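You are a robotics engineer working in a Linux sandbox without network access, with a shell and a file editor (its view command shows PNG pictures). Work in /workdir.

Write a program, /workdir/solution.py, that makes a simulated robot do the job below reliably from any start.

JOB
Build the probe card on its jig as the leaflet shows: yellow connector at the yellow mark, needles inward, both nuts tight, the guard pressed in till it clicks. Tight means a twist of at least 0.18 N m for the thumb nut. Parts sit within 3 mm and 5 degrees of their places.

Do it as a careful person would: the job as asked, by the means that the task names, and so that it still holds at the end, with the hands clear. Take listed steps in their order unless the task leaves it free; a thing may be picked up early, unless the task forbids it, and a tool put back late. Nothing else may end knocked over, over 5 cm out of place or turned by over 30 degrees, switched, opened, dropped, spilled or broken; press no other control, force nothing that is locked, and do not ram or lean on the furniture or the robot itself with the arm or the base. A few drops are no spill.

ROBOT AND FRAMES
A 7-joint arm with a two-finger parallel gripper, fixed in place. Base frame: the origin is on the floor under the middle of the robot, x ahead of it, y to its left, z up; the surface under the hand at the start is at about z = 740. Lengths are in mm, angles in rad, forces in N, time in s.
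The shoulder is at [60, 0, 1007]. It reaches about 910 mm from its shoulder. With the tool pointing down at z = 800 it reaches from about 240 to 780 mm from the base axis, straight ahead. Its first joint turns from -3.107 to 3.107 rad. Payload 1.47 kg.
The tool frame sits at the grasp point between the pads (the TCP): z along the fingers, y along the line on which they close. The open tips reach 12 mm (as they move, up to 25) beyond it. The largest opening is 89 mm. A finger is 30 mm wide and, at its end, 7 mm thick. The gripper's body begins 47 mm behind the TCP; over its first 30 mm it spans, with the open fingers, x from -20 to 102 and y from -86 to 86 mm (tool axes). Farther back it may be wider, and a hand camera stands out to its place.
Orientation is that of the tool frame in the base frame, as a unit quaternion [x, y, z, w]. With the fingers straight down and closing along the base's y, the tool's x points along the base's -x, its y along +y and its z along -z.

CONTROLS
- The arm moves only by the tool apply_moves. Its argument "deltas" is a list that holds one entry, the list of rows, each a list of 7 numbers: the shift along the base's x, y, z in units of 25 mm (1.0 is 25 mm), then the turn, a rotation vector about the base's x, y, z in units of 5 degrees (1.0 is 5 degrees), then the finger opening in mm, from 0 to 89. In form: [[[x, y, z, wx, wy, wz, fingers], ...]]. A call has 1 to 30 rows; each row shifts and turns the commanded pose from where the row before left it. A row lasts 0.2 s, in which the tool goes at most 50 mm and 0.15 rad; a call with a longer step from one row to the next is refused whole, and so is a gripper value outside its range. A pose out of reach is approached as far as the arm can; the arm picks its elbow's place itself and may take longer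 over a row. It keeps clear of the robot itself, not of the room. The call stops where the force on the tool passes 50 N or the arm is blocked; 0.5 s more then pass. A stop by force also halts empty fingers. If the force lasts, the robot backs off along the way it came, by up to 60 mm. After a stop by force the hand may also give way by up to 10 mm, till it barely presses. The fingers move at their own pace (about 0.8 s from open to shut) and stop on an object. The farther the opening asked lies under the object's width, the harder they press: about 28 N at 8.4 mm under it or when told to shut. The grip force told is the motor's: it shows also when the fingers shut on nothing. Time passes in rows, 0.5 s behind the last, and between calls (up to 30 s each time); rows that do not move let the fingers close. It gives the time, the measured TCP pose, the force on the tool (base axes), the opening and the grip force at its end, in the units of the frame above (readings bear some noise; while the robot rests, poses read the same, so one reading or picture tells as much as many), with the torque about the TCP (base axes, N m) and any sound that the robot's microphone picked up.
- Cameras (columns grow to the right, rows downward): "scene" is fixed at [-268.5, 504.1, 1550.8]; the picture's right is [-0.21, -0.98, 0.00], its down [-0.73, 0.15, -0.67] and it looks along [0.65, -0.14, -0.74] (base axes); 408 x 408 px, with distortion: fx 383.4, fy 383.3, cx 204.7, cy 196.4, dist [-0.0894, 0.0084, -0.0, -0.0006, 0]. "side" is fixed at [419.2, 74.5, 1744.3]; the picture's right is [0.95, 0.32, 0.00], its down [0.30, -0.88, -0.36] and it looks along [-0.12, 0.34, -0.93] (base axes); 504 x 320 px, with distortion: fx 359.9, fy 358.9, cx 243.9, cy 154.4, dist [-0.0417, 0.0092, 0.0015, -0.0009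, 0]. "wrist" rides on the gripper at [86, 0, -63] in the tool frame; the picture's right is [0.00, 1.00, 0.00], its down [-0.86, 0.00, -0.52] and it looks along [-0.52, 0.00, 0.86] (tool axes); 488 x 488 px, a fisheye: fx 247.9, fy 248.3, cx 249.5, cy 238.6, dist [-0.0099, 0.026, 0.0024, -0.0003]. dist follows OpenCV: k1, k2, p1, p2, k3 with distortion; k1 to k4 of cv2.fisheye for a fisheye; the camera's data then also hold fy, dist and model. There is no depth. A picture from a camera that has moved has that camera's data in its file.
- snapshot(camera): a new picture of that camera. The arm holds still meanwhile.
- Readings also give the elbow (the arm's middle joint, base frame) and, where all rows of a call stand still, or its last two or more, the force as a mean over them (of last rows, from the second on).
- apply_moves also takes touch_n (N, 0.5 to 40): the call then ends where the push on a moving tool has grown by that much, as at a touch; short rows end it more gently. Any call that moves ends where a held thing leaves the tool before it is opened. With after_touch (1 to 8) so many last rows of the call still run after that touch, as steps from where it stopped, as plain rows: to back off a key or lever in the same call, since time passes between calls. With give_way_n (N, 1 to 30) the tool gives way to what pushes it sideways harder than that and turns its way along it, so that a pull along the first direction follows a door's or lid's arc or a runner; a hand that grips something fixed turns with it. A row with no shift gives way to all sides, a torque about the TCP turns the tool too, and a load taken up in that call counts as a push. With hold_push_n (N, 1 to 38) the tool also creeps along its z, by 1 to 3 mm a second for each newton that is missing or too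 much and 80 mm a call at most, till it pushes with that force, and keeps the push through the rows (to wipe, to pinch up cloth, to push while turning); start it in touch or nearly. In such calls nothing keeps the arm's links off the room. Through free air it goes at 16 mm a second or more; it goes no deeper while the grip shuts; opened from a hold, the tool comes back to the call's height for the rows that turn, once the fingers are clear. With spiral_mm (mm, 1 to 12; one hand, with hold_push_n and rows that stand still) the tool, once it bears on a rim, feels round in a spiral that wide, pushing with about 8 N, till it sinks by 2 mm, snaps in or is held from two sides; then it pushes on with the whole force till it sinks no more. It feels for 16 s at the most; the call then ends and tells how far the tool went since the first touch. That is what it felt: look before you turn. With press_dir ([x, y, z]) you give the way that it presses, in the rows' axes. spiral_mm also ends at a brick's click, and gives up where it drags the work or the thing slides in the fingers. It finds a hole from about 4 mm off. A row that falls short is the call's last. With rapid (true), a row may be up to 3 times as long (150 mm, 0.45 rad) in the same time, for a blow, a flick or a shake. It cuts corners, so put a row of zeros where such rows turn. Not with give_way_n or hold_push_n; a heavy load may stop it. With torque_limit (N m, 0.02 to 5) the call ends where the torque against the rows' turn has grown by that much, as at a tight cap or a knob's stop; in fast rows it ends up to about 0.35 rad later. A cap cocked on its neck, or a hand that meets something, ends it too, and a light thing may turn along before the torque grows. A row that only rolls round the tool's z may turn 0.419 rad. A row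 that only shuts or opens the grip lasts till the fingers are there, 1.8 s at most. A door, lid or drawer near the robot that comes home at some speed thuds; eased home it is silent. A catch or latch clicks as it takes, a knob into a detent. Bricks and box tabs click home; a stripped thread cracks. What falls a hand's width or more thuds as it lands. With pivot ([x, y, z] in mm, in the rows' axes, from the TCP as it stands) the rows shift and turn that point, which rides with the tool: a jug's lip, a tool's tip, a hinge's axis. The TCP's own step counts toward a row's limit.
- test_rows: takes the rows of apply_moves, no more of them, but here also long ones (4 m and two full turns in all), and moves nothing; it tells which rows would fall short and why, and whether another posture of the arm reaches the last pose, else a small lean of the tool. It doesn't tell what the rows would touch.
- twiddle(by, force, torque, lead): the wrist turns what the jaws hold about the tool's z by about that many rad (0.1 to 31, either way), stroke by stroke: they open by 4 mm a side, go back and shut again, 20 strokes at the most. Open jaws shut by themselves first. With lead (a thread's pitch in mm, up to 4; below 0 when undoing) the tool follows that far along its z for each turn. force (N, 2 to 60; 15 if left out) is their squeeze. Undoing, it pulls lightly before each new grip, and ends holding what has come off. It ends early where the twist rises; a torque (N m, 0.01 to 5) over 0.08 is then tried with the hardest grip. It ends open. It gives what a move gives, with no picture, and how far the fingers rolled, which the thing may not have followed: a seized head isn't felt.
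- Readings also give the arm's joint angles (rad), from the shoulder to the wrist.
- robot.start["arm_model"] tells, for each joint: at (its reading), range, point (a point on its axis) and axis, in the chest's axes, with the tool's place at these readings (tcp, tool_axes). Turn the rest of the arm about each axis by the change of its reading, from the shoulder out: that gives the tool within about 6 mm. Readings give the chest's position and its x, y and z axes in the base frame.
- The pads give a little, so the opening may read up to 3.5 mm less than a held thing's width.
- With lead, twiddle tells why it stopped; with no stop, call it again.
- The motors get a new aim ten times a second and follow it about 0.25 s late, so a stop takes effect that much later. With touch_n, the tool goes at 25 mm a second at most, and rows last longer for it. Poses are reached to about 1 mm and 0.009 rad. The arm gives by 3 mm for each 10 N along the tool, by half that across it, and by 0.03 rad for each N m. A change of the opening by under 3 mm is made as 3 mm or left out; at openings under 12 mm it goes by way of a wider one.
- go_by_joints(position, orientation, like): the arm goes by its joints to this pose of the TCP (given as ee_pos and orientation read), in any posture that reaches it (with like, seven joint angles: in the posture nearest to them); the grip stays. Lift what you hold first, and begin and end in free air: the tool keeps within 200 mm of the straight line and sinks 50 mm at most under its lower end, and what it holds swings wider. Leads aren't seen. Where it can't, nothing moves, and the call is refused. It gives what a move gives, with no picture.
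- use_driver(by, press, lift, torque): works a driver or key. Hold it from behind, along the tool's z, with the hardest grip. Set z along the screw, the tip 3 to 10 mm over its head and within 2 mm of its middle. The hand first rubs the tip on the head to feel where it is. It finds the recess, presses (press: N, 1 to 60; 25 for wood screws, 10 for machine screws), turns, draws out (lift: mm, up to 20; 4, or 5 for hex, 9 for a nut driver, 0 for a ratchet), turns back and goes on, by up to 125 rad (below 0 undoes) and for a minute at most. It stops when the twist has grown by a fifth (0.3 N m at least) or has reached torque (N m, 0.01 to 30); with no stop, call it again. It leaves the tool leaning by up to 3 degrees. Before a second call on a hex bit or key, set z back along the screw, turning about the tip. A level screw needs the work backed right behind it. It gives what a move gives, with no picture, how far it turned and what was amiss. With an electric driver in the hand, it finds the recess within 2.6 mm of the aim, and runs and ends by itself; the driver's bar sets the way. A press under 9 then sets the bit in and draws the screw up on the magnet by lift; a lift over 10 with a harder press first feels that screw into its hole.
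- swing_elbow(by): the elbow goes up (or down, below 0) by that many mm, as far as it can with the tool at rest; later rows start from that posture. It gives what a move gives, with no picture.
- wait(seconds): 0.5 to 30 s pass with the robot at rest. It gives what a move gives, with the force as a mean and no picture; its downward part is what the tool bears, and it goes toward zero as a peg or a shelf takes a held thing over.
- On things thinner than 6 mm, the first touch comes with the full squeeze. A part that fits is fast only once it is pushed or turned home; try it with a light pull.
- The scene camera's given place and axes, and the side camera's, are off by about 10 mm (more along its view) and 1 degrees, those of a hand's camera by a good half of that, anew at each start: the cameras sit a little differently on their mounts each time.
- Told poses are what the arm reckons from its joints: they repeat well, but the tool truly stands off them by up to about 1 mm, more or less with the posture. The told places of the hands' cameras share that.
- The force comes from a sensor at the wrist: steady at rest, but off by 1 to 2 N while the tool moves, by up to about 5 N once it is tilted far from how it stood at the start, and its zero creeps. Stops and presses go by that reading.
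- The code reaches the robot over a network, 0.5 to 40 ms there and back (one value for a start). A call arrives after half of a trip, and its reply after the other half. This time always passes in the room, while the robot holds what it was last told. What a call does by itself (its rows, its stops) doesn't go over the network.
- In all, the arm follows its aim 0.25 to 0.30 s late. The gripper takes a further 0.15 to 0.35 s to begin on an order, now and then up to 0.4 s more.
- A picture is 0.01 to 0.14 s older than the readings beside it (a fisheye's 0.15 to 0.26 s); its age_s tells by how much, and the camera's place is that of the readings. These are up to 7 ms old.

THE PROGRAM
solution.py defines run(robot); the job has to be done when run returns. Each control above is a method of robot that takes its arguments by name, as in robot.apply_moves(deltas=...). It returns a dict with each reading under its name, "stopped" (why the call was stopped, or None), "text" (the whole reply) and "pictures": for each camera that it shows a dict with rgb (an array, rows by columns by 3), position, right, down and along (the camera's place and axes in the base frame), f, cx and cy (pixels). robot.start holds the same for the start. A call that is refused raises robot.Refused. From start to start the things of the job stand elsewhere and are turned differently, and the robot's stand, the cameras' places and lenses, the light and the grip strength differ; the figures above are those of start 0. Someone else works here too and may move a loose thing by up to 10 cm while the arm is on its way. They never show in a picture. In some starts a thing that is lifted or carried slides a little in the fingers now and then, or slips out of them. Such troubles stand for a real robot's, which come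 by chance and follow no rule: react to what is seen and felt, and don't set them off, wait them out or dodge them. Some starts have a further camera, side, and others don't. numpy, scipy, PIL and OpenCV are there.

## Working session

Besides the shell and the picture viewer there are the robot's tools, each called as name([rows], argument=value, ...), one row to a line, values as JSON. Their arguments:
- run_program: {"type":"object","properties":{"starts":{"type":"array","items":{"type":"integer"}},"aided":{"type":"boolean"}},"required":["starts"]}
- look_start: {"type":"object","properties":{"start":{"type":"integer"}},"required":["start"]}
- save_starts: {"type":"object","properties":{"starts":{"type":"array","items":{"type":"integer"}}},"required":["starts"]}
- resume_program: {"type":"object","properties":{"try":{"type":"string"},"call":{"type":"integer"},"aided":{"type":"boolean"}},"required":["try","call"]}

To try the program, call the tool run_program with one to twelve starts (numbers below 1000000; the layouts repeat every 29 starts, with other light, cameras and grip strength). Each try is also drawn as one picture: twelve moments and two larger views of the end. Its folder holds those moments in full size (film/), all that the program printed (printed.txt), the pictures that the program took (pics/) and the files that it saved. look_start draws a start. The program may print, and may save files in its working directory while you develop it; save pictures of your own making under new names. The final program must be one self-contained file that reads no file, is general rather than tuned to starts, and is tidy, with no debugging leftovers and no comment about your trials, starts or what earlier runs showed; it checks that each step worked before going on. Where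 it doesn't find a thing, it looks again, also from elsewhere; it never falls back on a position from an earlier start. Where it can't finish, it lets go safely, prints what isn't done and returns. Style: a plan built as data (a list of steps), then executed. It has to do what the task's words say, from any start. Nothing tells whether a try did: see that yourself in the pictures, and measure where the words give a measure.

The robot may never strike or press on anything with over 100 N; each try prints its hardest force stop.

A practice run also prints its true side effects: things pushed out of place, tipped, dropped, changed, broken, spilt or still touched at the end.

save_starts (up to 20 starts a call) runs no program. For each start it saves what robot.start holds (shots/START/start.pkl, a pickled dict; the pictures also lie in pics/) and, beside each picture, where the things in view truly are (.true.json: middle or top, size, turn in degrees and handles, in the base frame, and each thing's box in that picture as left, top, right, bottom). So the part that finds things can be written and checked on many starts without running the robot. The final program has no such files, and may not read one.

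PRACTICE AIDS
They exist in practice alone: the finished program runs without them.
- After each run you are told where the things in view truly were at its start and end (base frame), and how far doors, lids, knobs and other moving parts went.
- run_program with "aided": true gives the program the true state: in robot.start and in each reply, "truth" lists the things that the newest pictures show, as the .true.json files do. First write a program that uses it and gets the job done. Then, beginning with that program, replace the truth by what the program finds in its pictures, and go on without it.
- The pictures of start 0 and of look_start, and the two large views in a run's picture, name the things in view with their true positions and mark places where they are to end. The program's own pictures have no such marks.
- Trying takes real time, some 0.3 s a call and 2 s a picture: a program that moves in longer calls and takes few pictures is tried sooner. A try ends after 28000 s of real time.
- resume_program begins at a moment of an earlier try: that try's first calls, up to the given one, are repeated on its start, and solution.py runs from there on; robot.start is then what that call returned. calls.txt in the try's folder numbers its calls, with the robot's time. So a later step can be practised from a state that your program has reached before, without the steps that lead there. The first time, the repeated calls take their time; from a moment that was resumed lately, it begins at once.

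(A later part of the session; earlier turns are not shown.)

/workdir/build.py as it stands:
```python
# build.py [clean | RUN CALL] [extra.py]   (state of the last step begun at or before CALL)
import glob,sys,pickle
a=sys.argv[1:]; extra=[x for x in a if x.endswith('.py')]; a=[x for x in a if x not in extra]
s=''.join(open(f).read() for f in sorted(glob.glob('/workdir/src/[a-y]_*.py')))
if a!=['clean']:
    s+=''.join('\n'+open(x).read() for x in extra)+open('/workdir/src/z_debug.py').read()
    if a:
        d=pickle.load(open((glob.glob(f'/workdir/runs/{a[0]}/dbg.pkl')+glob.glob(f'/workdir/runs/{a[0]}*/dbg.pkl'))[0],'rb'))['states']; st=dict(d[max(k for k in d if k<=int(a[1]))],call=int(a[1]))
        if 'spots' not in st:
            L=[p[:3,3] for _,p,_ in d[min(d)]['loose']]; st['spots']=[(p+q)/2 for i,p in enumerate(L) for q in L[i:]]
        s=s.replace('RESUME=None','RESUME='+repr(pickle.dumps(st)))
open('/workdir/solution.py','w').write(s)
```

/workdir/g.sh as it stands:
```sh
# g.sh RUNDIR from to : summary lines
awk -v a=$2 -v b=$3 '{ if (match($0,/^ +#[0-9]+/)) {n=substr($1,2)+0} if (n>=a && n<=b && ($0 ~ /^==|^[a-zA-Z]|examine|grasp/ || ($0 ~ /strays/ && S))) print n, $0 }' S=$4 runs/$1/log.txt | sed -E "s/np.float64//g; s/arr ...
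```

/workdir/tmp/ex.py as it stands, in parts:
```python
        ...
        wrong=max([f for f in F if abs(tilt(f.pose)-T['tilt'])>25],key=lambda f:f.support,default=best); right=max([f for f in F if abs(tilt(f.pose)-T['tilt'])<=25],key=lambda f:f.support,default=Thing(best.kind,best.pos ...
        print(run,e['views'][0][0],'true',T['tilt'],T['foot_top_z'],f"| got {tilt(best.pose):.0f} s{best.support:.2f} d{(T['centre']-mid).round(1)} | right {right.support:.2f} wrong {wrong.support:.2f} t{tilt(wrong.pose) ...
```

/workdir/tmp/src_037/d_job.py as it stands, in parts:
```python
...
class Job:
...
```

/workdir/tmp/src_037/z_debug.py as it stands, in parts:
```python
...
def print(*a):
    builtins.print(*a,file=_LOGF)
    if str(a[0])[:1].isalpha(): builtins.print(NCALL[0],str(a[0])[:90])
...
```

run_program(starts=[115,116,117,118,119,120,121,122,123,125,126,127], aided=false)

```text
start 115: the program ran to its end; ended at 1043 s after 304 calls; force stops 0; side effects: none; picture: runs/037_start115/film.png
truly, at the start (base frame, mm): probe board middle [536.0, 529.0, 751.0], turned 0.0 degrees; red probe middle [397.0, 363.0, 749.0], turned 70.0 degrees; white probe middle [441.0, 88.0, 749.0], turned 110.0 degrees; red probe middle [377.0, 477.0, 749.0], turned -173.0 degrees; white probe middle [355.0, 182.0, 749.0], turned 17.0 degrees; red probe middle [373.0, 423.0, 749.0], turned 2.0 degrees; white probe middle [312.0, 126.0, 749.0], turned -17.0 degrees; red probe middle [349.0, 569.0, 749.0], turned -81.0 degrees; white probe middle [308.0, 28.0, 749.0], turned 62.0 degrees; clamp ring middle [581.0, 64.0, 744.0], turned 2.0 degrees; thumb nut middle [403.0, 294.0, 747.0], turned -141.0 degrees; thumb nut middle [486.0, 152.0,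 747.0], turned -54.0 degrees; needle guard middle [324.0, 268.0, 753.0], turned -6.0 degrees
truly, at the end (base frame, mm): probe board middle [517.0, 290.0, 765.0], turned -90.0 degrees; red probe middle [480.0, 278.0, 766.0], turned -158.0 degrees; white probe middle [539.0, 278.0, 766.0], turned -23.0 degrees; red probe middle [522.0, 261.0, 766.0], turned -68.0 degrees; white probe middle [522.0, 319.0, 766.0], turned 67.0 degrees; red probe middle [539.0, 302.0, 766.0], turned 22.0 degrees; white probe middle [481.0, 302.0, 766.0], turned 157.0 degrees; red probe middle [498.0, 319.0, 766.0], turned 112.0 degrees; white probe middle [498.0, 261.0, 766.0], turned -113.0 degrees; clamp ring middle [509.0, 289.0, 780.0], turned 90.0 degrees; thumb nut middle [510.0, 370.0, 790.0], turned -178.0 degrees; thumb nut middle [510.0, 210.0, 790.0], turned -90.0 degrees; needle guard middle [509.0, 289.0, 790.0], turned -8.0 degrees; probe card leaflet middle [797.0, 375.0, 873.0], turned -89.0 degrees; paste pot middle [500.0, 680.0, 758.0], turned -90.0 degrees
board onto the studs: the fingers closed to 0 mm on the board
white probe 4: the part has slipped out of the fingers

start 116: the program ran to its end; ended at 941 s after 284 calls; force stops 0; side effects: none; picture: runs/037_start116/film.png
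truly, at the start (base frame, mm): probe board middle [244.0, 630.0, 751.0], turned 54.0 degrees; red probe middle [186.0, 457.0, 749.0], turned 35.0 degrees; white probe middle [416.0, 307.0, 749.0], turned -152.0 degrees; red probe middle [191.0, 393.0, 749.0], turned 49.0 degrees; white probe middle [430.0, 145.0, 749.0], turned 131.0 degrees; red probe middle [154.0, 513.0, 749.0], turned 33.0 degrees; white probe middle [419.0, 240.0, 749.0], turned 8.0 degrees; red probe middle [110.0, 547.0, 749.0], turned 48.0 degrees; white probe middle [502.0, 185.0, 749.0], turned -11.0 degrees; clamp ring middle [603.0, 313.0, 744.0], turned -169.0 degrees; thumb nut middle [239.0, 436.0, 747.0], turned 79.0 degrees; thumb nut middle [326.0, 275.0, 747.0], turned 169.0 degrees; needle guard middle [290.0, 359.0, 753.0], turned 116.0 degrees; squeegee middle [10.0, 689.0, 756.0], turned -45.0 degrees; paste pot middle [120.0, 728.0, 758.0], turned -45.0 degrees; blank substrate middle [60.0, 788.0, 745.0], turned -45.0 degrees
truly, at the end (base frame, mm): probe board middle [408.0, 465.0, 765.0], turned -45.0 degrees; red probe middle [415.0, 489.0, 766.0], turned 67.0 degrees; white probe middle [391.0, 490.0, 766.0], turned 112.0 degrees; red probe middle [373.0, 472.0, 766.0], turned 157.0 degrees; white probe middle [373.0, 448.0, 766.0], turned -156.0 degrees; red probe middle [432.0, 448.0, 766.0], turned -23.0 degrees; white probe middle [432.0, 472.0, 766.0], turned 22.0 degrees; red probe middle [391.0, 431.0, 766.0], turned -113.0 degrees; white probe middle [415.0, 431.0, 766.0], turned -68.0 degrees; clamp ring middle [403.0, 460.0, 780.0], turned -45.0 degrees; thumb nut middle [460.0, 403.0, 790.0], turned 29.0 degrees; thumb nut middle [346.0, 516.0, 790.0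], turned -108.0 degrees; needle guard middle [403.0, 460.0, 790.0], turned 98.0 degrees; probe card leaflet middle [588.0, 676.0, 873.0], turned -39.0 degrees; paste pot middle [120.0, 728.0, 758.0], turned -45.0 degrees
thumb nut 1: the part has slipped out of the fingers
thumb nut 2: no thumb nut lies ready

start 117: the program ran to its end; ended at 778 s after 220 calls; force stops 0; side effects: none; picture: runs/037_start117/film.png
truly, at the start (base frame, mm): probe board middle [426.0, 583.0, 751.0], turned 39.0 degrees; red probe middle [348.0, 444.0, 749.0], turned -28.0 degrees; white probe middle [490.0, 124.0, 749.0], turned 142.0 degrees; red probe middle [401.0, 353.0, 749.0], turned -29.0 degrees; white probe middle [579.0, 152.0, 749.0], turned 14.0 degrees; red probe middle [270.0, 387.0, 749.0], turned -47.0 degrees; white probe middle [645.0, 93.0, 749.0], turned -110.0 degrees; red probe middle [269.0, 474.0, 749.0], turned -70.0 degrees; white probe middle [579.0, 60.0, 749.0], turned 118.0 degrees; clamp ring middle [694.0, 247.0, 744.0], turned 93.0 degrees; thumb nut middle [324.0, 314.0, 747.0], turned 86.0 degrees; thumb nut middle [370.0, 247.0, 747.0], turned -113.0 degrees; needle guard middle [465.0, 232.0, 753.0], turned -135.0 degrees; squeegee middle [152.0, 619.0, 756.0], turned -45.0 degrees; paste pot middle [262.0, 658.0, 758.0], turned -45.0 degrees; blank substrate middle [201.0, 718.0, 745.0], turned -45.0 degrees
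truly, at the end (base frame, mm): probe board middle [550.0, 394.0, 765.0], turned -45.0 degrees; red probe middle [557.0, 418.0, 766.0], turned 67.0 degrees; white probe middle [516.0, 377.0, 766.0], turned -157.0 degrees; red probe middle [574.0, 377.0, 766.0], turned -22.0 degrees; white probe middle [574.0, 401.0, 766.0], turned 22.0 degrees; red probe middle [533.0, 359.0, 766.0], turned -112.0 degrees; white probe middle [557.0, 360.0, 766.0], turned -69.0 degrees; red probe middle [516.0, 401.0, 766.0], turned 157.0 degrees; white probe middle [533.0, 418.0, 766.0], turned 113.0 degrees; clamp ring middle [544.0, 389.0, 780.0], turned 135.0 degrees; thumb nut middle [488.0, 446.0, 790.0], turned 33.0 degrees; thumb nut middle [601.0, 332.0, 790.0], turned -154.0 degrees; needle guard middle [544.0, 389.0, 790.0], turned -122.0 degrees; probe card leaflet middle [738.0, 627.0, 873.0], turned -36.0 degrees; paste pot middle [262.0, 658.0, 758.0], turned -45.0 degrees

start 118: the program ran to its end; ended at 925 s after 268 calls; force stops 0; side effects: none; picture: runs/037_start118/film.png
truly, at the start (base frame, mm): probe board middle [352.0, 620.0, 751.0], turned 54.0 degrees; red probe middle [258.0, 413.0, 749.0], turned -67.0 degrees; white probe middle [508.0, 209.0, 749.0], turned 25.0 degrees; red probe middle [292.0, 470.0, 749.0], turned 72.0 degrees; white probe middle [474.0, 314.0, 749.0], turned -52.0 degrees; red probe middle [221.0, 458.0, 749.0], turned -149.0 degrees; white probe middle [562.0, 179.0, 749.0], turned 50.0 degrees; red probe middle [194.0, 512.0, 749.0], turned -100.0 degrees; white probe middle [643.0, 144.0, 749.0], turned 95.0 degrees; clamp ring middle [681.0, 291.0, 744.0], turned 45.0 degrees; thumb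 nut middle [439.0, 290.0, 747.0], turned -171.0 degrees; thumb nut middle [641.0, 370.0, 747.0], turned -155.0 degrees; needle guard middle [358.0, 380.0, 753.0], turned -122.0 degrees
truly, at the end (base frame, mm): probe board middle [514.0, 430.0, 765.0], turned -45.0 degrees; red probe middle [521.0, 454.0, 766.0], turned 69.0 degrees; white probe middle [496.0, 454.0, 766.0], turned 112.0 degrees; red probe middle [538.0, 413.0, 766.0], turned -23.0 degrees; white probe middle [538.0, 437.0, 766.0], turned 22.0 degrees; red probe middle [496.0, 396.0, 766.0], turned -112.0 degrees; white probe middle [521.0, 396.0, 766.0], turned -67.0 degrees; red probe middle [480.0, 437.0, 766.0], turned 157.0 degrees; white probe middle [480.0, 413.0, 766.0], turned -158.0 degrees; clamp ring middle [509.0, 425.0, 780.0], turned -45.0 degrees; thumb nut middle [566.0, 368.0, 790.0], turned 146.0 degrees; thumb nut middle [452.0, 481.0, 791.0], turned -105.0 degrees; needle guard middle [509.0, 425.0, 790.0], turned -140.0 degrees; probe card leaflet middle [737.0, 533.0, 873.0], turned -46.0 degrees; paste pot middle [226.0, 693.0, 758.0], turned -45.0 degrees
red probe 1: the part has slipped out of the fingers
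white probe 1: the fingers closed to 0 mm on the white probe

start 119: the program ran to its end; ended at 808 s after 246 calls; force stops 0; side effects: none; picture: runs/037_start119/film.png
truly, at the start (base frame, mm): probe board middle [370.0, 593.0, 751.0], turned 41.0 degrees; red probe middle [338.0, 432.0, 749.0], turned 105.0 degrees; white probe middle [582.0, 213.0, 749.0], turned -23.0 degrees; red probe middle [257.0, 425.0, 749.0], turned 158.0 degrees; white probe middle [482.0, 164.0, 749.0], turned -83.0 degrees; red probe middle [216.0, 535.0, 749.0], turned 170.0 degrees; white probe middle [544.0, 133.0, 749.0], turned -164.0 degrees; red probe middle [177.0, 453.0, 749.0], turned -158.0 degrees; white probe middle [632.0, 137.0, 749.0], turned 61.0 degrees; clamp ring middle [713.0, 299.0, 744.0], turned 164.0 degrees; thumb nut middle [346.0, 320.0, 747.0], turned -140.0 degrees; thumb nut middle [556.0, 278.0, 747.0], turned 81.0 degrees; needle guard middle [412.0, 275.0, 753.0], turned -131.0 degrees; squeegee middle [117.0, 654.0, 756.0], turned -45.0 degrees; paste pot middle [226.0, 693.0, 758.0], turned -45.0 degrees
truly, at the end (base frame, mm): probe board middle [514.0, 429.0, 765.0], turned -45.0 degrees; red probe middle [538.0, 412.0, 766.0], turned -22.0 degrees; white probe middle [497.0, 453.0, 766.0], turned 112.0 degrees; red probe middle [480.0, 436.0, 766.0], turned 157.0 degrees; white probe middle [538.0, 436.0, 766.0], turned 23.0 degrees; red probe middle [521.0, 452.0, 766.0], turned 68.0 degrees; white probe middle [480.0, 411.0, 766.0], turned -157.0 degrees; red probe middle [497.0, 395.0, 766.0], turned -112.0 degrees; white probe middle [521.0, 394.0, 766.0], turned -68.0 degrees; clamp ring middle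 [509.0, 424.0, 780.0], turned 135.0 degrees; thumb nut middle [566.0, 368.0, 791.0], turned -179.0 degrees; thumb nut middle [452.0, 481.0, 791.0], turned 97.0 degrees; needle guard middle [509.0, 424.0, 790.0], turned -118.0 degrees; probe card leaflet middle [626.0, 696.0, 873.0], turned -51.0 degrees; paste pot middle [226.0, 693.0, 758.0], turned -45.0 degrees
thumb nut 2: the fingers closed to 0 mm on the thumb nut

start 120: the program ran to its end; ended at 934 s after 236 calls; force stops 0; side effects: none; picture: runs/037_start120/film.png
truly, at the start (base frame, mm): probe board middle [386.0, 579.0, 751.0], turned -58.0 degrees; red probe middle [290.0, 362.0, 749.0], turned -131.0 degrees; white probe middle [420.0, 151.0, 749.0], turned -21.0 degrees; red probe middle [336.0, 441.0, 749.0], turned -62.0 degrees; white probe middle [554.0, 154.0, 749.0], turned 33.0 degrees; red probe middle [258.0, 436.0, 749.0], turned 73.0 degrees; white probe middle [561.0, 67.0, 749.0], turned 100.0 degrees; red probe middle [188.0, 464.0, 749.0], turned -126.0 degrees; white probe middle [686.0, 121.0, 749.0], turned -169.0 degrees; clamp ring middle [668.0, 260.0, 744.0], turned 42.0 degrees; thumb nut middle [348.0, 230.0, 747.0], turned -96.0 degrees; thumb nut middle [472.0, 190.0, 747.0], turned -158.0 degrees; needle guard middle [353.0, 331.0, 753.0], turned 133.0 degrees
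truly, at the end (base frame, mm): probe board middle [514.0, 359.0, 765.0], turned -45.0 degrees; red probe middle [538.0, 341.0, 766.0], turned -23.0 degrees; white probe middle [520.0, 324.0, 766.0], turned -68.0 degrees; red probe middle [521.0, 383.0, 766.0], turned 67.0 degrees; white probe middle [538.0, 366.0, 766.0], turned 22.0 degrees; red probe middle [496.0, 325.0, 766.0], turned -113.0 degrees; white probe middle [497.0, 384.0, 766.0], turned 112.0 degrees; red probe middle [480.0, 366.0, 766.0], turned 157.0 degrees; white probe middle [480.0, 342.0, 766.0], turned -158.0 degrees; clamp ring middle [509.0, 354.0, 780.0], turned 135.0 degrees; thumb nut middle [452.0, 410.0, 790.0], turned -112.0 degrees; thumb nut middle [566.0, 297.0, 791.0], turned -172.0 degrees; needle guard middle [509.0, 354.0, 790.0], turned 115.0 degrees; probe card leaflet middle [682.0, 614.0, 873.0], turned -43.0 degrees; paste pot middle [226.0, 622.0, 758.0], turned -45.0 degrees
red probe 1: the fingers closed to 0 mm on the red probe

start 121: the program ran to its end; ended at 752 s after 216 calls; force stops 0; side effects: none; picture: runs/037_start121/film.png
truly, at the start (base frame, mm): probe board middle [312.0, 623.0, 751.0], turned -49.0 degrees; red probe middle [224.0, 399.0, 749.0], turned 28.0 degrees; white probe middle [390.0, 217.0, 749.0], turned 90.0 degrees; red probe middle [165.0, 528.0, 749.0], turned 31.0 degrees; white probe middle [538.0, 240.0, 749.0], turned -55.0 degrees; red probe middle [192.0, 497.0, 749.0], turned 23.0 degrees; white probe middle [441.0, 148.0, 749.0], turned 46.0 degrees; red probe middle [118.0, 472.0, 749.0], turned -175.0 degrees; white probe middle [516.0, 123.0, 749.0], turned 128.0 degrees; clamp ring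 middle [655.0, 329.0, 744.0], turned -46.0 degrees; thumb nut middle [253.0, 478.0, 747.0], turned -121.0 degrees; thumb nut middle [391.0, 311.0, 747.0], turned -19.0 degrees; needle guard middle [268.0, 333.0, 753.0], turned -54.0 degrees
truly, at the end (base frame, mm): probe board middle [443.0, 429.0, 765.0], turned -45.0 degrees; red probe middle [451.0, 453.0, 766.0], turned 68.0 degrees; white probe middle [409.0, 412.0, 766.0], turned -158.0 degrees; red probe middle [426.0, 395.0, 766.0], turned -112.0 degrees; white probe middle [427.0, 454.0, 766.0], turned 113.0 degrees; red probe middle [468.0, 413.0, 766.0], turned -23.0 degrees; white probe middle [451.0, 395.0, 766.0], turned -67.0 degrees; red probe middle [409.0, 437.0, 766.0], turned 157.0 degrees; white probe middle [468.0, 437.0, 766.0], turned 22.0 degrees; clamp ring middle [439.0, 424.0, 780.0], turned -45.0 degrees; thumb nut middle [382.0, 481.0, 790.0], turned -172.0 degrees; thumb nut middle [495.0, 368.0, 790.0], turned -69.0 degrees; needle guard middle [439.0, 424.0, 790.0], turned -72.0 degrees; probe card leaflet middle [646.0, 639.0, 873.0], turned -52.0 degrees; paste pot middle [155.0, 693.0, 758.0], turned -45.0 degrees

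start 122: the program ran to its end; ended at 1250 s after 296 calls; force stops 0; side effects: none; picture: runs/037_start122/film.png
truly, at the start (base frame, mm): probe board middle [348.0, 667.0, 751.0], turned 59.0 degrees; red probe middle [242.0, 400.0, 749.0], turned 102.0 degrees; white probe middle [401.0, 220.0, 749.0], turned 57.0 degrees; red probe middle [272.0, 458.0, 749.0], turned 61.0 degrees; white probe middle [525.0, 244.0, 749.0], turned 144.0 degrees; red probe middle [169.0, 458.0, 749.0], turned -32.0 degrees; white probe middle [497.0, 99.0, 749.0], turned 92.0 degrees; red probe middle [147.0, 567.0, 749.0], turned 79.0 degrees; white probe middle [527.0, 171.0, 749.0], turned 91.0 degrees; clamp ring middle [627.0, 311.0, 744.0], turned 149.0 degrees; thumb nut middle [239.0, 516.0, 747.0], turned -49.0 degrees; thumb nut middle [248.0, 293.0, 747.0], turned -54.0 degrees; needle guard middle [371.0, 321.0, 753.0], turned -175.0 degrees
truly, at the end (base frame, mm): probe board middle [443.0, 429.0, 765.0], turned -45.0 degrees; red probe middle [451.0, 453.0, 766.0], turned 68.0 degrees; white probe middle [426.0, 453.0, 766.0], turned 112.0 degrees; red probe middle [409.0, 436.0, 766.0], turned 157.0 degrees; white probe middle [409.0, 412.0, 766.0], turned -157.0 degrees; red probe middle [467.0, 412.0, 766.0], turned -22.0 degrees; white probe middle [450.0, 394.0, 766.0], turned -68.0 degrees; red probe middle [426.0, 395.0, 766.0], turned -112.0 degrees; white probe middle [467.0, 436.0, 766.0], turned 21.0 degrees; clamp ring middle [438.0, 425.0, 780.0], turned 135.0 degrees; thumb nut middle [495.0, 368.0, 791.0], turned -95.0 degrees; thumb nut middle [382.0, 481.0, 790.0], turned -101.0 degrees; needle guard middle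 [438.0, 425.0, 790.0], turned -162.0 degrees; probe card leaflet middle [705.0, 563.0, 873.0], turned -44.0 degrees; paste pot middle [155.0, 693.0, 758.0], turned -45.0 degrees
red probe 4: the red probe does not go into its place

start 123: the program ran to its end; ended at 883 s after 264 calls; force stops 0; side effects: none; picture: runs/037_start123/film.png
truly, at the start (base frame, mm): probe board middle [378.0, 545.0, 751.0], turned -161.0 degrees; red probe middle [300.0, 413.0, 749.0], turned 147.0 degrees; white probe middle [592.0, 256.0, 749.0], turned -126.0 degrees; red probe middle [245.0, 322.0, 749.0], turned 140.0 degrees; white probe middle [493.0, 144.0, 749.0], turned 146.0 degrees; red probe middle [228.0, 391.0, 749.0], turned 50.0 degrees; white probe middle [533.0, 79.0, 749.0], turned 45.0 degrees; red probe middle [186.0, 468.0, 749.0], turned -131.0 degrees; white probe middle [589.0, 61.0, 749.0], turned 74.0 degrees; clamp ring middle [700.0, 212.0, 744.0], turned 26.0 degrees; thumb nut middle [337.0, 331.0, 747.0], turned 136.0 degrees; thumb nut middle [560.0, 150.0, 747.0], turned -118.0 degrees; needle guard middle [417.0, 197.0, 753.0], turned -57.0 degrees
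truly, at the end (base frame, mm): probe board middle [514.0, 358.0, 765.0], turned -45.0 degrees; red probe middle [538.0, 341.0, 766.0], turned -22.0 degrees; white probe middle [497.0, 382.0, 766.0], turned 112.0 degrees; red probe middle [497.0, 323.0, 766.0], turned -112.0 degrees; white probe middle [538.0, 366.0, 766.0], turned 22.0 degrees; red probe middle [521.0, 382.0, 766.0], turned 67.0 degrees; white probe middle [479.0, 341.0, 766.0], turned -157.0 degrees; red probe middle [480.0, 365.0, 766.0], turned 158.0 degrees; white probe middle [521.0, 323.0, 766.0], turned -67.0 degrees; clamp ring middle [508.0, 354.0, 780.0], turned -45.0 degrees; thumb nut middle [566.0, 297.0, 790.0], turned 87.0 degrees; thumb nut middle [452.0, 410.0, 790.0], turned -137.0 degrees; needle guard middle [508.0, 354.0, 790.0], turned -43.0 degrees; probe card leaflet middle [705.0, 585.0, 873.0], turned -46.0 degrees; paste pot middle [226.0, 622.0, 758.0], turned -45.0 degrees
board onto the studs: the part has slipped out of the fingers

start 125: the program ran to its end; ended at 1036 s after 335 calls; force stops 0; side effects: none; picture: runs/037_start125/film.png
truly, at the start (base frame, mm): probe board middle [342.0, 692.0, 751.0], turned -58.0 degrees; red probe middle [226.0, 485.0, 749.0], turned -165.0 degrees; white probe middle [385.0, 333.0, 749.0], turned 21.0 degrees; red probe middle [304.0, 520.0, 749.0], turned -140.0 degrees; white probe middle [446.0, 305.0, 749.0], turned -99.0 degrees; red probe middle [173.0, 571.0, 749.0], turned 48.0 degrees; white probe middle [417.0, 240.0, 749.0], turned -23.0 degrees; red probe middle [202.0, 556.0, 749.0], turned -143.0 degrees; white probe middle [510.0, 206.0, 749.0], turned 141.0 degrees;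 clamp ring middle [605.0, 350.0, 744.0], turned 168.0 degrees; thumb nut middle [284.0, 564.0, 747.0], turned 73.0 degrees; thumb nut middle [447.0, 391.0, 747.0], turned 173.0 degrees; needle guard middle [341.0, 437.0, 753.0], turned -14.0 degrees; squeegee middle [81.0, 760.0, 756.0], turned -45.0 degrees; paste pot middle [191.0, 799.0, 758.0], turned -45.0 degrees
truly, at the end (base frame, mm): probe board middle [479.0, 535.0, 765.0], turned -45.0 degrees; red probe middle [486.0, 559.0, 766.0], turned 68.0 degrees; white probe middle [503.0, 542.0, 766.0], turned 22.0 degrees; red probe middle [503.0, 518.0, 766.0], turned -22.0 degrees; white probe middle [462.0, 559.0, 766.0], turned 113.0 degrees; red probe middle [462.0, 501.0, 766.0], turned -112.0 degrees; white probe middle [486.0, 500.0, 766.0], turned -67.0 degrees; red probe middle [445.0, 542.0, 766.0], turned 157.0 degrees; white probe middle [445.0, 518.0, 766.0], turned -158.0 degrees; clamp ring middle [474.0, 530.0, 780.0], turned 135.0 degrees; thumb nut middle [417.0, 587.0, 790.0], turned 23.0 degrees; thumb nut middle [530.0, 474.0, 790.0], turned 128.0 degrees; needle guard middle [474.0, 530.0, 790.0], turned -31.0 degrees; probe card leaflet middle [633.0, 764.0, 873.0], turned -61.0 degrees; paste pot middle [191.0, 799.0, 758.0], turned -45.0 degrees
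red probe 4: the red probe is not where it was seen
white probe 2: the fingers closed to 0 mm on the white probe
thumb nut 2: the part has slipped out of the fingers

start 126: the program ran to its end; ended at 797 s after 218 calls; force stops 0; side effects: none; picture: runs/037_start126/film.png
truly, at the start (base frame, mm): probe board middle [380.0, 708.0, 751.0], turned 44.0 degrees; red probe middle [243.0, 603.0, 749.0], turned 35.0 degrees; white probe middle [447.0, 214.0, 749.0], turned 40.0 degrees; red probe middle [295.0, 457.0, 749.0], turned 42.0 degrees; white probe middle [521.0, 250.0, 749.0], turned 26.0 degrees; red probe middle [268.0, 523.0, 749.0], turned 130.0 degrees; white probe middle [503.0, 168.0, 749.0], turned -9.0 degrees; red probe middle [158.0, 533.0, 749.0], turned -122.0 degrees; white probe middle [566.0, 190.0, 749.0], turned 124.0 degrees; clamp ring middle [645.0, 320.0, 744.0], turned 47.0 degrees; thumb nut middle [403.0, 571.0, 747.0], turned -177.0 degrees; thumb nut middle [505.0, 306.0, 747.0], turned -110.0 degrees; needle guard middle [369.0, 339.0, 753.0], turned -134.0 degrees
truly, at the end (base frame, mm): probe board middle [479.0, 465.0, 765.0], turned -45.0 degrees; red probe middle [462.0, 430.0, 766.0], turned -112.0 degrees; white probe middle [486.0, 431.0, 766.0], turned -67.0 degrees; red probe middle [486.0, 489.0, 766.0], turned 67.0 degrees; white probe middle [445.0, 447.0, 766.0], turned -158.0 degrees; red probe middle [504.0, 448.0, 766.0], turned -22.0 degrees; white probe middle [462.0, 489.0, 766.0], turned 113.0 degrees; red probe middle [445.0, 472.0, 766.0], turned 158.0 degrees; white probe middle [504.0, 472.0, 766.0], turned 23.0 degrees; clamp ring middle [474.0, 460.0, 780.0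], turned -45.0 degrees; thumb nut middle [530.0, 403.0, 790.0], turned 74.0 degrees; thumb nut middle [417.0, 516.0, 791.0], turned -3.0 degrees; needle guard middle [474.0, 460.0, 790.0], turned -120.0 degrees; probe card leaflet middle [732.0, 592.0, 873.0], turned -46.0 degrees; paste pot middle [191.0, 728.0, 758.0], turned -45.0 degrees

start 127: the program ran to its end; ended at 823 s after 217 calls; force stops 0; side effects: none; picture: runs/037_start127/film.png
truly, at the start (base frame, mm): probe board middle [363.0, 542.0, 751.0], turned -135.0 degrees; red probe middle [396.0, 320.0, 749.0], turned 137.0 degrees; white probe middle [474.0, 157.0, 749.0], turned 68.0 degrees; red probe middle [328.0, 360.0, 749.0], turned 17.0 degrees; white probe middle [538.0, 141.0, 749.0], turned 71.0 degrees; red probe middle [275.0, 394.0, 749.0], turned 83.0 degrees; white probe middle [579.0, 70.0, 749.0], turned 54.0 degrees; red probe middle [174.0, 431.0, 749.0], turned 38.0 degrees; white probe middle [504.0, 90.0, 749.0], turned -55.0 degrees; clamp ring middle [643.0, 247.0, 744.0], turned 71.0 degrees; thumb nut middle [310.0, 260.0, 747.0], turned -110.0 degrees; thumb nut middle [447.0, 257.0, 747.0], turned 55.0 degrees; needle guard middle [368.0, 184.0, 753.0], turned 100.0 degrees; paste pot middle [226.0, 622.0, 758.0], turned -45.0 degrees; squeegee middle [117.0, 583.0, 756.0], turned -45.0 degrees; blank substrate middle [166.0, 682.0, 745.0], turned -45.0 degrees
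truly, at the end (base frame, mm): probe board middle [514.0, 358.0, 765.0], turned -45.0 degrees; red probe middle [538.0, 341.0, 766.0], turned -22.0 degrees; white probe middle [480.0, 341.0, 766.0], turned -157.0 degrees; red probe middle [480.0, 365.0, 766.0], turned 158.0 degrees; white probe middle [521.0, 323.0, 766.0], turned -67.0 degrees; red probe middle [521.0, 383.0, 766.0], turned 68.0 degrees; white probe middle [497.0, 382.0, 766.0], turned 113.0 degrees; red probe middle [497.0, 324.0, 766.0], turned -112.0 degrees; white probe middle [538.0, 365.0, 766.0], turned 22.0 degrees; clamp ring middle [510.0, 353.0, 780.0], turned -45.0 degrees; thumb nut middle [452.0, 410.0, 790.0], turned -127.0 degrees; thumb nut middle [566.0, 297.0, 790.0], turned 8.0 degrees; needle guard middle [510.0, 353.0, 790.0], turned 115.0 degrees; probe card leaflet middle [744.0, 537.0, 873.0], turned -32.0 degrees; paste pot middle [226.0, 622.0, 758.0], turned -45.0 degrees
```

```bash
cd /workdir && cp solution.py tmp/solution_037.py && python3 - <<'E'
import glob,cv2,numpy as np
g=sorted(glob.glob(f'/workdir/runs/037_start122/pics/*wrist.png'))
print([x[-13:-10] for x in g[24:60]])
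ims=[cv2.putText(cv2.resize(cv2.imread(x)[130:370,130:370],(210,210),interpolation=cv2.INTER_AREA),x[-13:-10],(2,14),0,.5,(0,255,255),1) for x in g[26:50]]
cv2.imwrite('/workdir/tmp/chk.png',np.vstack([np.hstack(ims[i:i+6]) for i in range(0,24,6)]))
E
sed -n 80,185p runs/037_start122/calls.txt | awk '{printf "%s:%d%s ", $1,$2,substr($4,1,1)}'
```

```text
['094', '102', '104', '112', '119', '126', '128', '135', '137', '144', '153', '155', '157', '160', '162', '164', '166', '169', '171', '175', '177', '179', '181', '188', '195', '204', '206', '212', '214', '223', '225', '230', '237', '239', '244', '250']
80:179a 81:181a 82:181s 83:185a 84:185s 85:186a 86:188a 87:189a 88:196a 89:199a 90:199s 91:200a 92:201a 93:202a 94:219a 95:221a 96:221s 97:222a 98:223a 99:224a 100:242a 101:243a 102:243s 103:245a 104:245s 105:246a 106:247a 107:248a 108:256a 109:258a 110:258s 111:260a 112:260s 113:261a 114:262a 115:263a 116:272a 117:274a 118:274s 119:276a 120:282a 121:285a 122:287a 123:288a 124:290a 125:295a 126:295s 127:297a 128:297s 129:300a 130:300s 131:304a 132:304s 133:307a 134:307s 135:310a 136:310s 137:317a 138:317s 139:321a 140:321s 141:325a 142:325s 143:339a 144:341a 145:341s 146:345a 147:345s 148:349a 149:349s 150:353a 151:353s 152:354a 153:355a 154:357a 155:364a 156:367a 157:367s 158:368a 159:369a 160:370a 161:388a 162:389a 163:389s 164:390a 165:392a 166:393a 167:410a 168:412a 169:413a 170:415a 171:415s 172:422a 173:422s 174:423a 175:425a 176:426a 177:432a 178:432s 179:434a 180:434s 181:435a 182:437a 183:438a 184:455a 185:457a 
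```

View /workdir/tmp/chk.png

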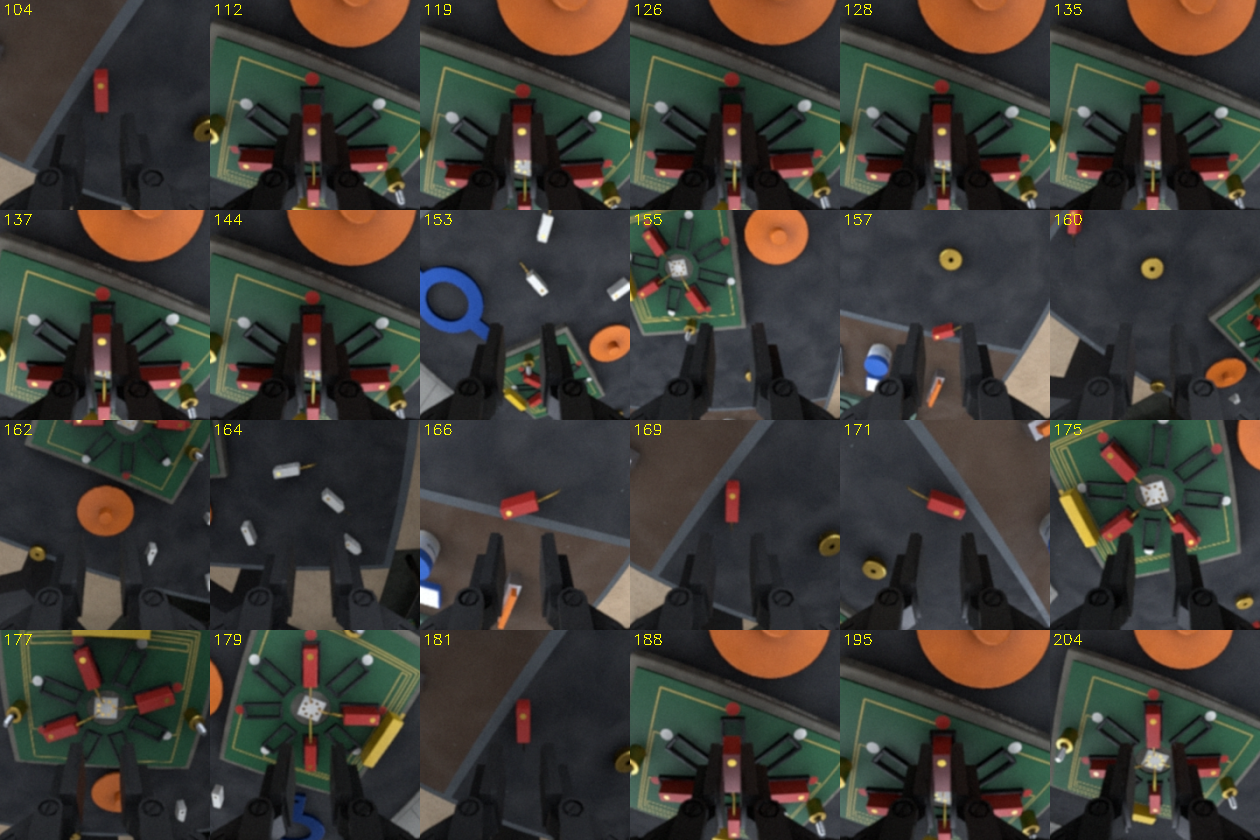

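```bash
cd /workdir && for r in runs/033* runs/037*; do echo -n "$(basename $r | cut -c10-): "; awk '{d=$2-p; p=$2; if ($4=="apply_moves" && l=="apply_moves" && d>8.5) n++; l=$4} END{printf "%d; ", n}' $r/calls.txt; done; echo; cat > tmp/onlyprobes.py <<'E'
_ck=Job.check
def _check(s,step):
    _ck(s,step)
    if step.title=='white probe 4': raise SystemExit
Job.check=_check
E
python3 build.py tmp/onlyprobes.py
```

```text
106: 3; 107: 4; 108: 2; 109: 4; 110: 3; 111: 5; 112: 4; 113: 5; 114: 3; 124: 1; 130: 4; 132: 3; 115: 5; 116: 6; 117: 5; 118: 2; 119: 3; 120: 1; 121: 2; 122: 9; 123: 7; 125: 3; 126: 3; 127: 1; 
```

run_program(starts=[122], aided=true)

```text
start 122: the program ran to its end; ended at 399 s after 183 calls; force stops 0; side effects: none; picture: runs/038_start122/film.png
truly, at the start (base frame, mm): probe board middle [348.0, 667.0, 751.0], turned 59.0 degrees; red probe middle [242.0, 400.0, 749.0], turned 102.0 degrees; white probe middle [401.0, 220.0, 749.0], turned 57.0 degrees; red probe middle [272.0, 458.0, 749.0], turned 61.0 degrees; white probe middle [525.0, 244.0, 749.0], turned 144.0 degrees; red probe middle [169.0, 458.0, 749.0], turned -32.0 degrees; white probe middle [497.0, 99.0, 749.0], turned 92.0 degrees; red probe middle [147.0, 567.0, 749.0], turned 79.0 degrees; white probe middle [527.0, 171.0, 749.0], turned 91.0 degrees; clamp ring middle [627.0, 311.0, 744.0], turned 149.0 degrees; thumb nut middle [239.0, 516.0, 747.0], turned -49.0 degrees; thumb nut middle [248.0, 293.0, 747.0], turned -54.0 degrees; needle guard middle [371.0, 321.0, 753.0], turned -175.0 degrees
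truly, at the end (base frame, mm): probe board middle [444.0, 430.0, 765.0], turned -45.0 degrees; red probe middle [468.0, 412.0, 766.0], turned -23.0 degrees; white probe middle [451.0, 395.0, 766.0], turned -68.0 degrees; red probe middle [451.0, 454.0, 766.0], turned 67.0 degrees; white probe middle [427.0, 454.0, 766.0], turned 113.0 degrees; white probe middle [409.0, 412.0, 766.0], turned -159.0 degrees; red probe middle [427.0, 395.0, 766.0], turned -113.0 degrees; white probe middle [468.0, 437.0, 766.0], turned 22.0 degrees; clamp ring middle [627.0, 311.0, 744.0], turned 149.0 degrees; thumb nut middle [239.0, 516.0, 747.0], turned -49.0 degrees; thumb nut middle [248.0, 293.0, 747.0], turned -54.0 degrees; needle guard middle [371.0, 321.0, 753.0], turned -175.0 degrees; probe card leaflet middle [705.0, 563.0, 873.0], turned -44.0 degrees; paste pot middle [155.0, 693.0, 758.0], turned -45.0 degrees
143 white probe 4: the fingers closed to 0 mm on the white probe
183 exit
183 END calls 183 pics 52 real 623s
```

```bash
cd /workdir && grep -E "mount|^==|spiral|touch_n': (4|10)|fit pic" runs/038_start122/log.txt | sed -E "s/np.float64//g; s/array//; s/'foot_top_z'/z/; s/'//g; s/ +/ /g; s/\{yaw.*//; s/q3,7 [^ ]+//" | awk '{k=$1$2$3$4; if (k!=p) print; p=k}' | cut -c1-170 | head -64
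```

```text
 mount [ 2.32 6.17 -9.41 0.37 -0.32 0.07] jig [438.93 424.92 740. -45.1 -0. 0. ]
== board onto the studs after call 23 t=41.5
 fit pic31 board sup 0.84 at [439.62 426.2 824.83 -45.3 0.48 -0.08] d [-0.63 1.02 -0.14 0.23 0.58 -0.29] TRUE [-0.42 -0.52 -0.33] 
 fit pic31 jig sup 0.73 at [439. 424.67 740.03 -45.02 -0.01 -0.01] d [ 0.23 -0.13 0.03 0.08 -0. -0.01] no truth
 fit pic33 board sup 0.85 at [439.11 424.3 796.93 -45.28 0.01 -0.01] d [-0.33 0.11 -0.65 0.01 -0. 0.14] TRUE [ 0.1 -0.22 -0.43] 
 fit pic33 jig sup 0.58 at [438.84 424.88 739.95 -45.09 0.02 0.01] d [-0.04 -0.1 -0.05 0.01 0.03 0.01] no truth
 #35 apply22 {touch_n: 10} p[382.2, 481.3, 784.4] w14.9 F[-1.0, -2.0, 2.8]  
 fit pic39 jig sup 0.79 at [439. 425.04 739.93 -45.13 -0. 0.02] d [-0.03 0.13 -0.07 -0.02 -0. 0.02] no truth
 fit pic39 board sup 0.86 at [439.26 424.78 753.88 -45.32 -0.05 0.06] d [ 0.37 0.01 -0.05 -0.19 -0.04 0.04] TRUE [ 0.34 -0.65 0.61] 
== red probe 1 after call 39 t=88.7
 fit pic47 red probe sup 0.57 at [478.94 409.39 770.55 -23.04 -0.12 0.15] d [-0.21 0.5 -0.95 0.05 0.01 -0.03] TRUE [ 0.04 -0.93 1.47] 
 fit pic47 board sup 0.78 at [439.23 425.08 753.79 -45.37 -0.01 0.04] d [-0.24 0.18 -0.09 -0.05 0.03 -0.02] TRUE [ 0.57 -0.84 0.71] 
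 #49 apply6 {touch_n: 4} p[478.3, 407.5, 788.7] w10.1 F[-0.5, -0.5, 2.5]  
 fit pic53 board sup 0.75 at [439.39 424.83 753.81 -45.43 -0. -0. ] d [ 0.06 0.12 -0.07 -0.11 0.04 -0.06] TRUE [ 0.26 -0.79 0.69] 
 fit pic53 red probe sup 0.83 at [479.36 408.27 756.83 -23.03 0. -0. ] d [ 0.26 0.32 0.01 -0.11 0.01 0. ] TRUE [-0.42 -1.02 0.17] 
== red probe 2 after call 53 t=110.8
 fit pic60 red probe sup 0.68 at [456.02 463.96 771.35 67. -0.02 -0.01] d [-0.13 -0.37 -0.54 -0.01 -0.03 -0.01] TRUE [-0.55 0.33 0.66] 
 fit pic60 board sup 0.83 at [439.06 424.79 753.84 -45.37 -0.07 -0. ] d [-0.14 -0.14 -0.04 -0.05 -0.02 -0.06] TRUE [ 0.49 -0.53 0.66] 
 #62 apply6 {touch_n: 4} p[455.6, 464.6, 788.7] w10.1 F[-0.1, 0.2, 0.3]  stopped in row 6: the force on the tool changed by as much as was asked; the commanded pos 
 fit pic66 board sup 0.77 at [439.12 424.81 753.88 -45.34 -0.09 0. ] d [-0.12 -0.08 -0.01 -0.02 -0.04 -0.06] TRUE [ 0.47 -0.59 0.62] 
 fit pic66 red probe sup 0.68 at [456.16 464.62 756.86 67.13 0.04 -0.09] d [ 0.3 -0.26 0.01 -0.03 0.01 -0.01] TRUE [-0.3 0.61 0.13] 
== red probe 3 after call 66 t=131.7
 fit pic74 red probe sup 0.78 at [399.27 441.46 770.94 157.51 0.39 0.12] d [ 0.25 -0.39 -0.83 -0.04 0.04 0.09] TRUE [-0.57 0.96 0.98] 
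 fit pic74 board sup 0.74 at [439.13 425.16 753.84 -45.3 -0.02 -0.02] d [-0.36 0.17 -0.04 0.02 0.03 -0.08] TRUE [ 0.7 -0.84 0.66] 
 #76 apply6 {touch_n: 4} p[399.2, 440.3, 789.7] w10.1 F[0.0, 0.3, 0.0]  stopped in row 6: the force on the tool changed by as much as was asked; the commanded pos 
 fit pic80 board sup 0.75 at [439.33 424.81 753.65 -45.32 0. -0. ] d [ 0.03 0.07 -0.23 0.01 0.05 -0.06] TRUE [ 0.3 -0.73 0.85] 
 fit pic80 red probe sup 0.96 at [399.93 441.25 756.61 157.06 -0. 0.01] d [-0.3 0.12 -0.04 -0.12 -0. 0.01] TRUE [0.18 0.91 0.39] 
== red probe 4 after call 80 t=156.2
 fit pic88 red probe sup 0.48 at [ 423.61 385.35 773.34 -112.73 0.2 -0.19] d [-0.13 0.41 1.65 0.01 -0.03 -0.05] TRUE [-0.05 -0.09 -1.38] 
 fit pic88 board sup 0.78 at [439.68 424.5 753.92 -45.35 0. 0.04] d [ 0.49 0.09 0.04 -0.03 0.05 -0.02] TRUE [-0.17 -0.75 0.58] 
 #90 apply6 {touch_n: 4} p[423.2, 385.6, 793.4] w10.1 F[-0.2, 0.0, 0.1]  stopped in row 4: the force on the tool changed by as much as was asked; the commanded pos 
 #92 apply3 {hold_push_n: 8, spiral_mm: 2.5} p[422.9, 383.6, 788.9] w10.1 F[-3.2, 3.9, 5.9]  {the tool went since the first touch: [-0.6, -2.3, -4.5]}
 fit pic96 board sup 0.80 at [439.59 424.56 754.01 -44.92 -0.05 0.04] d [ 0.38 0.08 0.12 0.4 -0. -0.02] TRUE [ 0. -0.73 0.49] 
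 fit pic96 red probe sup 0.74 at [ 423.48 384.43 757.01 -112.41 0.02 0.05] d [ 0.24 0.42 0.02 0.01 0.01 -0.01] TRUE [ 1.31 -0.39 -0.01] 
== white probe 1 after call 96 t=200.0
 fit pic103 white probe sup 0.74 at [478.23 441.21 771.33 22.56 -0.08 -0.41] d [-0.04 0.83 -0.27 -0.02 -0.02 -0.1 ] TRUE [ 0.06 -0.96 0.68] 
 fit pic103 board sup 0.84 at [439.06 424.89 753.76 -44.86 -0.07 -0.04] d [-0.22 -0.06 -0.12 0.46 -0.02 -0.1 ] TRUE [ 0.62 -0.61 0.74] 
 #105 apply6 {touch_n: 4} p[480.9, 441.2, 790.8] w10.1 F[-0.2, 0.4, 0.8]  stopped in row 6: the force on the tool changed by as much as was asked; the commanded pos 
 fit pic109 board sup 0.79 at [439.08 424.59 753.76 -44.87 -0.06 0.01] d [ 0.01 -0.26 -0.12 0.46 -0.02 -0.05] TRUE [ 0.39 -0.41 0.74] 
 fit pic109 white probe sup 0.75 at [479. 441.04 756.78 22.61 -0.03 -0.06] d [ 0.18 -0.19 0. -0.03 -0. -0.01] TRUE [-0.59 -0.43 0.22] 
== white probe 2 after call 109 t=225.0
 fit pic116 white probe sup 0.56 at [422.81 465.38 771.47 112.21 0.24 -0.29] d [ 0.18 -0.37 -0.53 -0.02 0.02 -0.02] TRUE [ 0.27 -0. 0.48] 
 fit pic116 board sup 0.71 at [438.99 424.05 753.96 -44.89 -0.08 0.1 ] d [ 0.33 -0.71 0.08 0.43 -0.03 0.04] TRUE [0.07 0.06 0.53] 
 #118 apply6 {touch_n: 4} p[420.9, 465.9, 791.6] w10.1 F[-0.2, 0.2, 0.7]  stopped in row 6: the force on the tool changed by as much as was asked; the commanded pos 
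 fit pic122 board sup 0.74 at [439.26 424.28 753.74 -44.89 -0.1 0.06] d [ 0.35 -0.35 -0.15 0.44 -0.05 -0. ] TRUE [ 0.05 -0.3 0.76] 
 fit pic122 white probe sup 0.66 at [422.68 464.35 756.69 112.66 0.07 -0.09] d [ 0.35 -0.11 0. 0.05 0. -0. ] TRUE [0.66 0.91 0.3 ] 
== white probe 3 after call 122 t=247.0
 fit pic130 white probe sup 0.71 at [ 401.09 408.18 771.18 -158.12 0.11 0.29] d [-0.25 0.19 -0.53 -0.03 -0.01 0.06] TRUE [-0.07 0.57 0.8 ] 
 fit pic130 board sup 0.73 at [439.34 424.59 753.7 -44.87 -0.09 -0.06] d [ 0.19 -0.08 -0.18 0.45 -0.05 -0.12] TRUE [ 0.21 -0.6 0.8 ] 
 #132 apply6 {touch_n: 4} p[399.9, 407.4, 793.2] w10.1 F[-0.5, -0.3, 0.0]  stopped in row 4: the force on the tool changed by as much as was asked; the commanded pos 
 #134 apply3 {hold_push_n: 8, spiral_mm: 2.5} p[398.2, 406.7, 789.0] w10.1 F[-0.3, 1.6, 1.8]  {the tool went since the first touch: [-1.8, -1.0, -4.2]}
 fit pic137 board sup 0.68 at [439.1 424.27 753.67 -45.16 -0.07 -0.02] d [ 0.25 -0.48 -0.21 0.16 -0.02 -0.08] TRUE [-0.59 -0.9 0.83] 
 fit pic137 white probe sup 0.82 at [ 399.11 407.68 756.71 -157.98 0.01 0.09] d [ 0.3 0.14 0.04 -0.33 0. 0.02] TRUE [1.08 0.65 0.29] 
== white probe 4 after call 137 t=289.7
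 fit pic176 white probe sup 0.62 at [457.08 386.74 773.34 -67.55 0.22 0.21] d [-0.12 1.07 1.08 0.16 0.03 -0.01] TRUE [-1.26 -1.29 -1.39] 
 fit pic176 board sup 0.77 at [439.37 424.43 753.93 -45.14 0. 0.02] d [ 0.33 -0.17 0.05 0.18 0.05 -0.04] TRUE [-0.68 -1.2 0.57] 
 #178 apply6 {touch_n: 4} p[455.6, 382.9, 795.9] w10.1 F[-0.2, 0.1, 0.1]  stopped in row 4: the force on the tool changed by as much as was asked; the commanded pos 
 #180 apply3 {hold_push_n: 8, spiral_mm: 2.5} p[456.7, 381.7, 791.1] w10.1 F[-3.3, 1.9, 7.5]  {the tool went since the first touch: [0.5, -1.9, -4.6]}
 fit pic183 board sup 0.81 at [439.29 425.56 753.98 -45.18 0.01 -0.01] d [-0.53 0.56 0.1 0.14 0.06 -0.07] TRUE [ 0.17 -0.53 0.52] 
 fit pic183 white probe sup 0.71 at [455.9 385.54 756.97 -67.83 0.01 -0.01] d [ 0.33 0.17 -0.01 -0.15 0.01 0. ] TRUE [ 0.89 -0.97 0.03] 
```

```bash
cd /workdir && awk '$1==91||$1==92||$1==133||$1==134||$1==179||$1==180{printf "%s:%s ",$1,$2}' runs/038_start122/calls.txt; cat > solution.py <<'E'
def run(robot):
    print(robot.start["text"][:700])
    raise_rows = [[0, 0, 0, 0, 0, 0, 0]] * 2
    print([(t["name"], t["centre"], t.get("yaw")) for t in robot.snapshot(camera="wrist")["truth"] if "red" in t["name"] or "board" in t["name"]])
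E
```

```text
91:177.9 92:195.1 133:269.2 134:286.3 179:378.1 180:395.2 
```

resume_program(try="037_start122", call=94, aided=true)

```text
start 122: the program ran to its end; ended at 220 s after 1 calls; force stops 0; side effects: probe is still touched; picture: runs/039_start122/film.png
truly, at the start (base frame, mm): probe board middle [348.0, 667.0, 751.0], turned 59.0 degrees; red probe middle [242.0, 400.0, 749.0], turned 102.0 degrees; white probe middle [401.0, 220.0, 749.0], turned 57.0 degrees; red probe middle [272.0, 458.0, 749.0], turned 61.0 degrees; white probe middle [525.0, 244.0, 749.0], turned 144.0 degrees; red probe middle [169.0, 458.0, 749.0], turned -32.0 degrees; white probe middle [497.0, 99.0, 749.0], turned 92.0 degrees; red probe middle [147.0, 567.0, 749.0], turned 79.0 degrees; white probe middle [527.0, 171.0, 749.0], turned 91.0 degrees; clamp ring middle [627.0, 311.0, 744.0], turned 149.0 degrees; thumb nut middle [239.0, 516.0, 747.0], turned -49.0 degrees; thumb nut middle [248.0, 293.0, 747.0], turned -54.0 degrees; needle guard middle [371.0, 321.0, 753.0], turned -175.0 degrees
truly, at the end (base frame, mm): probe board middle [444.0, 429.0, 765.0], turned -45.0 degrees; red probe middle [451.0, 454.0, 766.0], turned 67.0 degrees; white probe middle [401.0, 220.0, 749.0], turned 57.0 degrees; red probe middle [410.0, 436.0, 766.0], turned 157.0 degrees; white probe middle [525.0, 244.0, 749.0], turned 144.0 degrees; red probe middle [468.0, 412.0, 766.0], turned -22.0 degrees; white probe middle [497.0, 99.0, 749.0], turned 92.0 degrees; red probe middle [428.0, 396.0, 766.0], turned -113.0 degrees; white probe middle [527.0, 171.0, 749.0], turned 91.0 degrees; clamp ring middle [627.0, 311.0, 744.0], turned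 149.0 degrees; thumb nut middle [239.0, 516.0, 747.0], turned -49.0 degrees; thumb nut middle [248.0, 293.0, 747.0], turned -54.0 degrees; needle guard middle [371.0, 321.0, 753.0], turned -175.0 degrees; probe card leaflet middle [705.0, 563.0, 873.0], turned -44.0 degrees; paste pot middle [155.0, 693.0, 758.0], turned -45.0 degrees
time: 219.7
ee_pos: [423.3, 385.0, 790.0]
orientation: [-0.55, 0.835, -0.005, -0.012]
force: [-6.1, -5.7, 10.7]
mean force: [-1.9, -0.76, 7.81]
ft_torque: [-0.12, 0.07, 0.08]
width: 10.1
finger_force: 22.2
joint angles: [0.967, 0.464, -0.161, 1.967, 0.101, 0.742, 2.723]
elbow: [168.0, 141.0, 1246.1]
joints allow a turn about the tool's z of: [0.873, -6.283]
the tool went since the first touch: [0.0, -0.6, -4.5]
chest position: [-0.4, -0.3, 1006.9]
chest axes: [[1.0, 0.0, 0.0003], [0.0, 1.0, 0.0003], [-0.0003, -0.0003, 1.0]]
[('probe board', [444.0, 429.0, 765.0], -45.0), ('red probe', [451.0, 454.0, 766.0], 67.0), ('red probe', [410.0, 436.0, 766.0], 157.0), ('red probe', [468.0, 412.0, 766.0], -22.0), ('red probe', [428.0, 396.0, 766.0], -113.0)]
```

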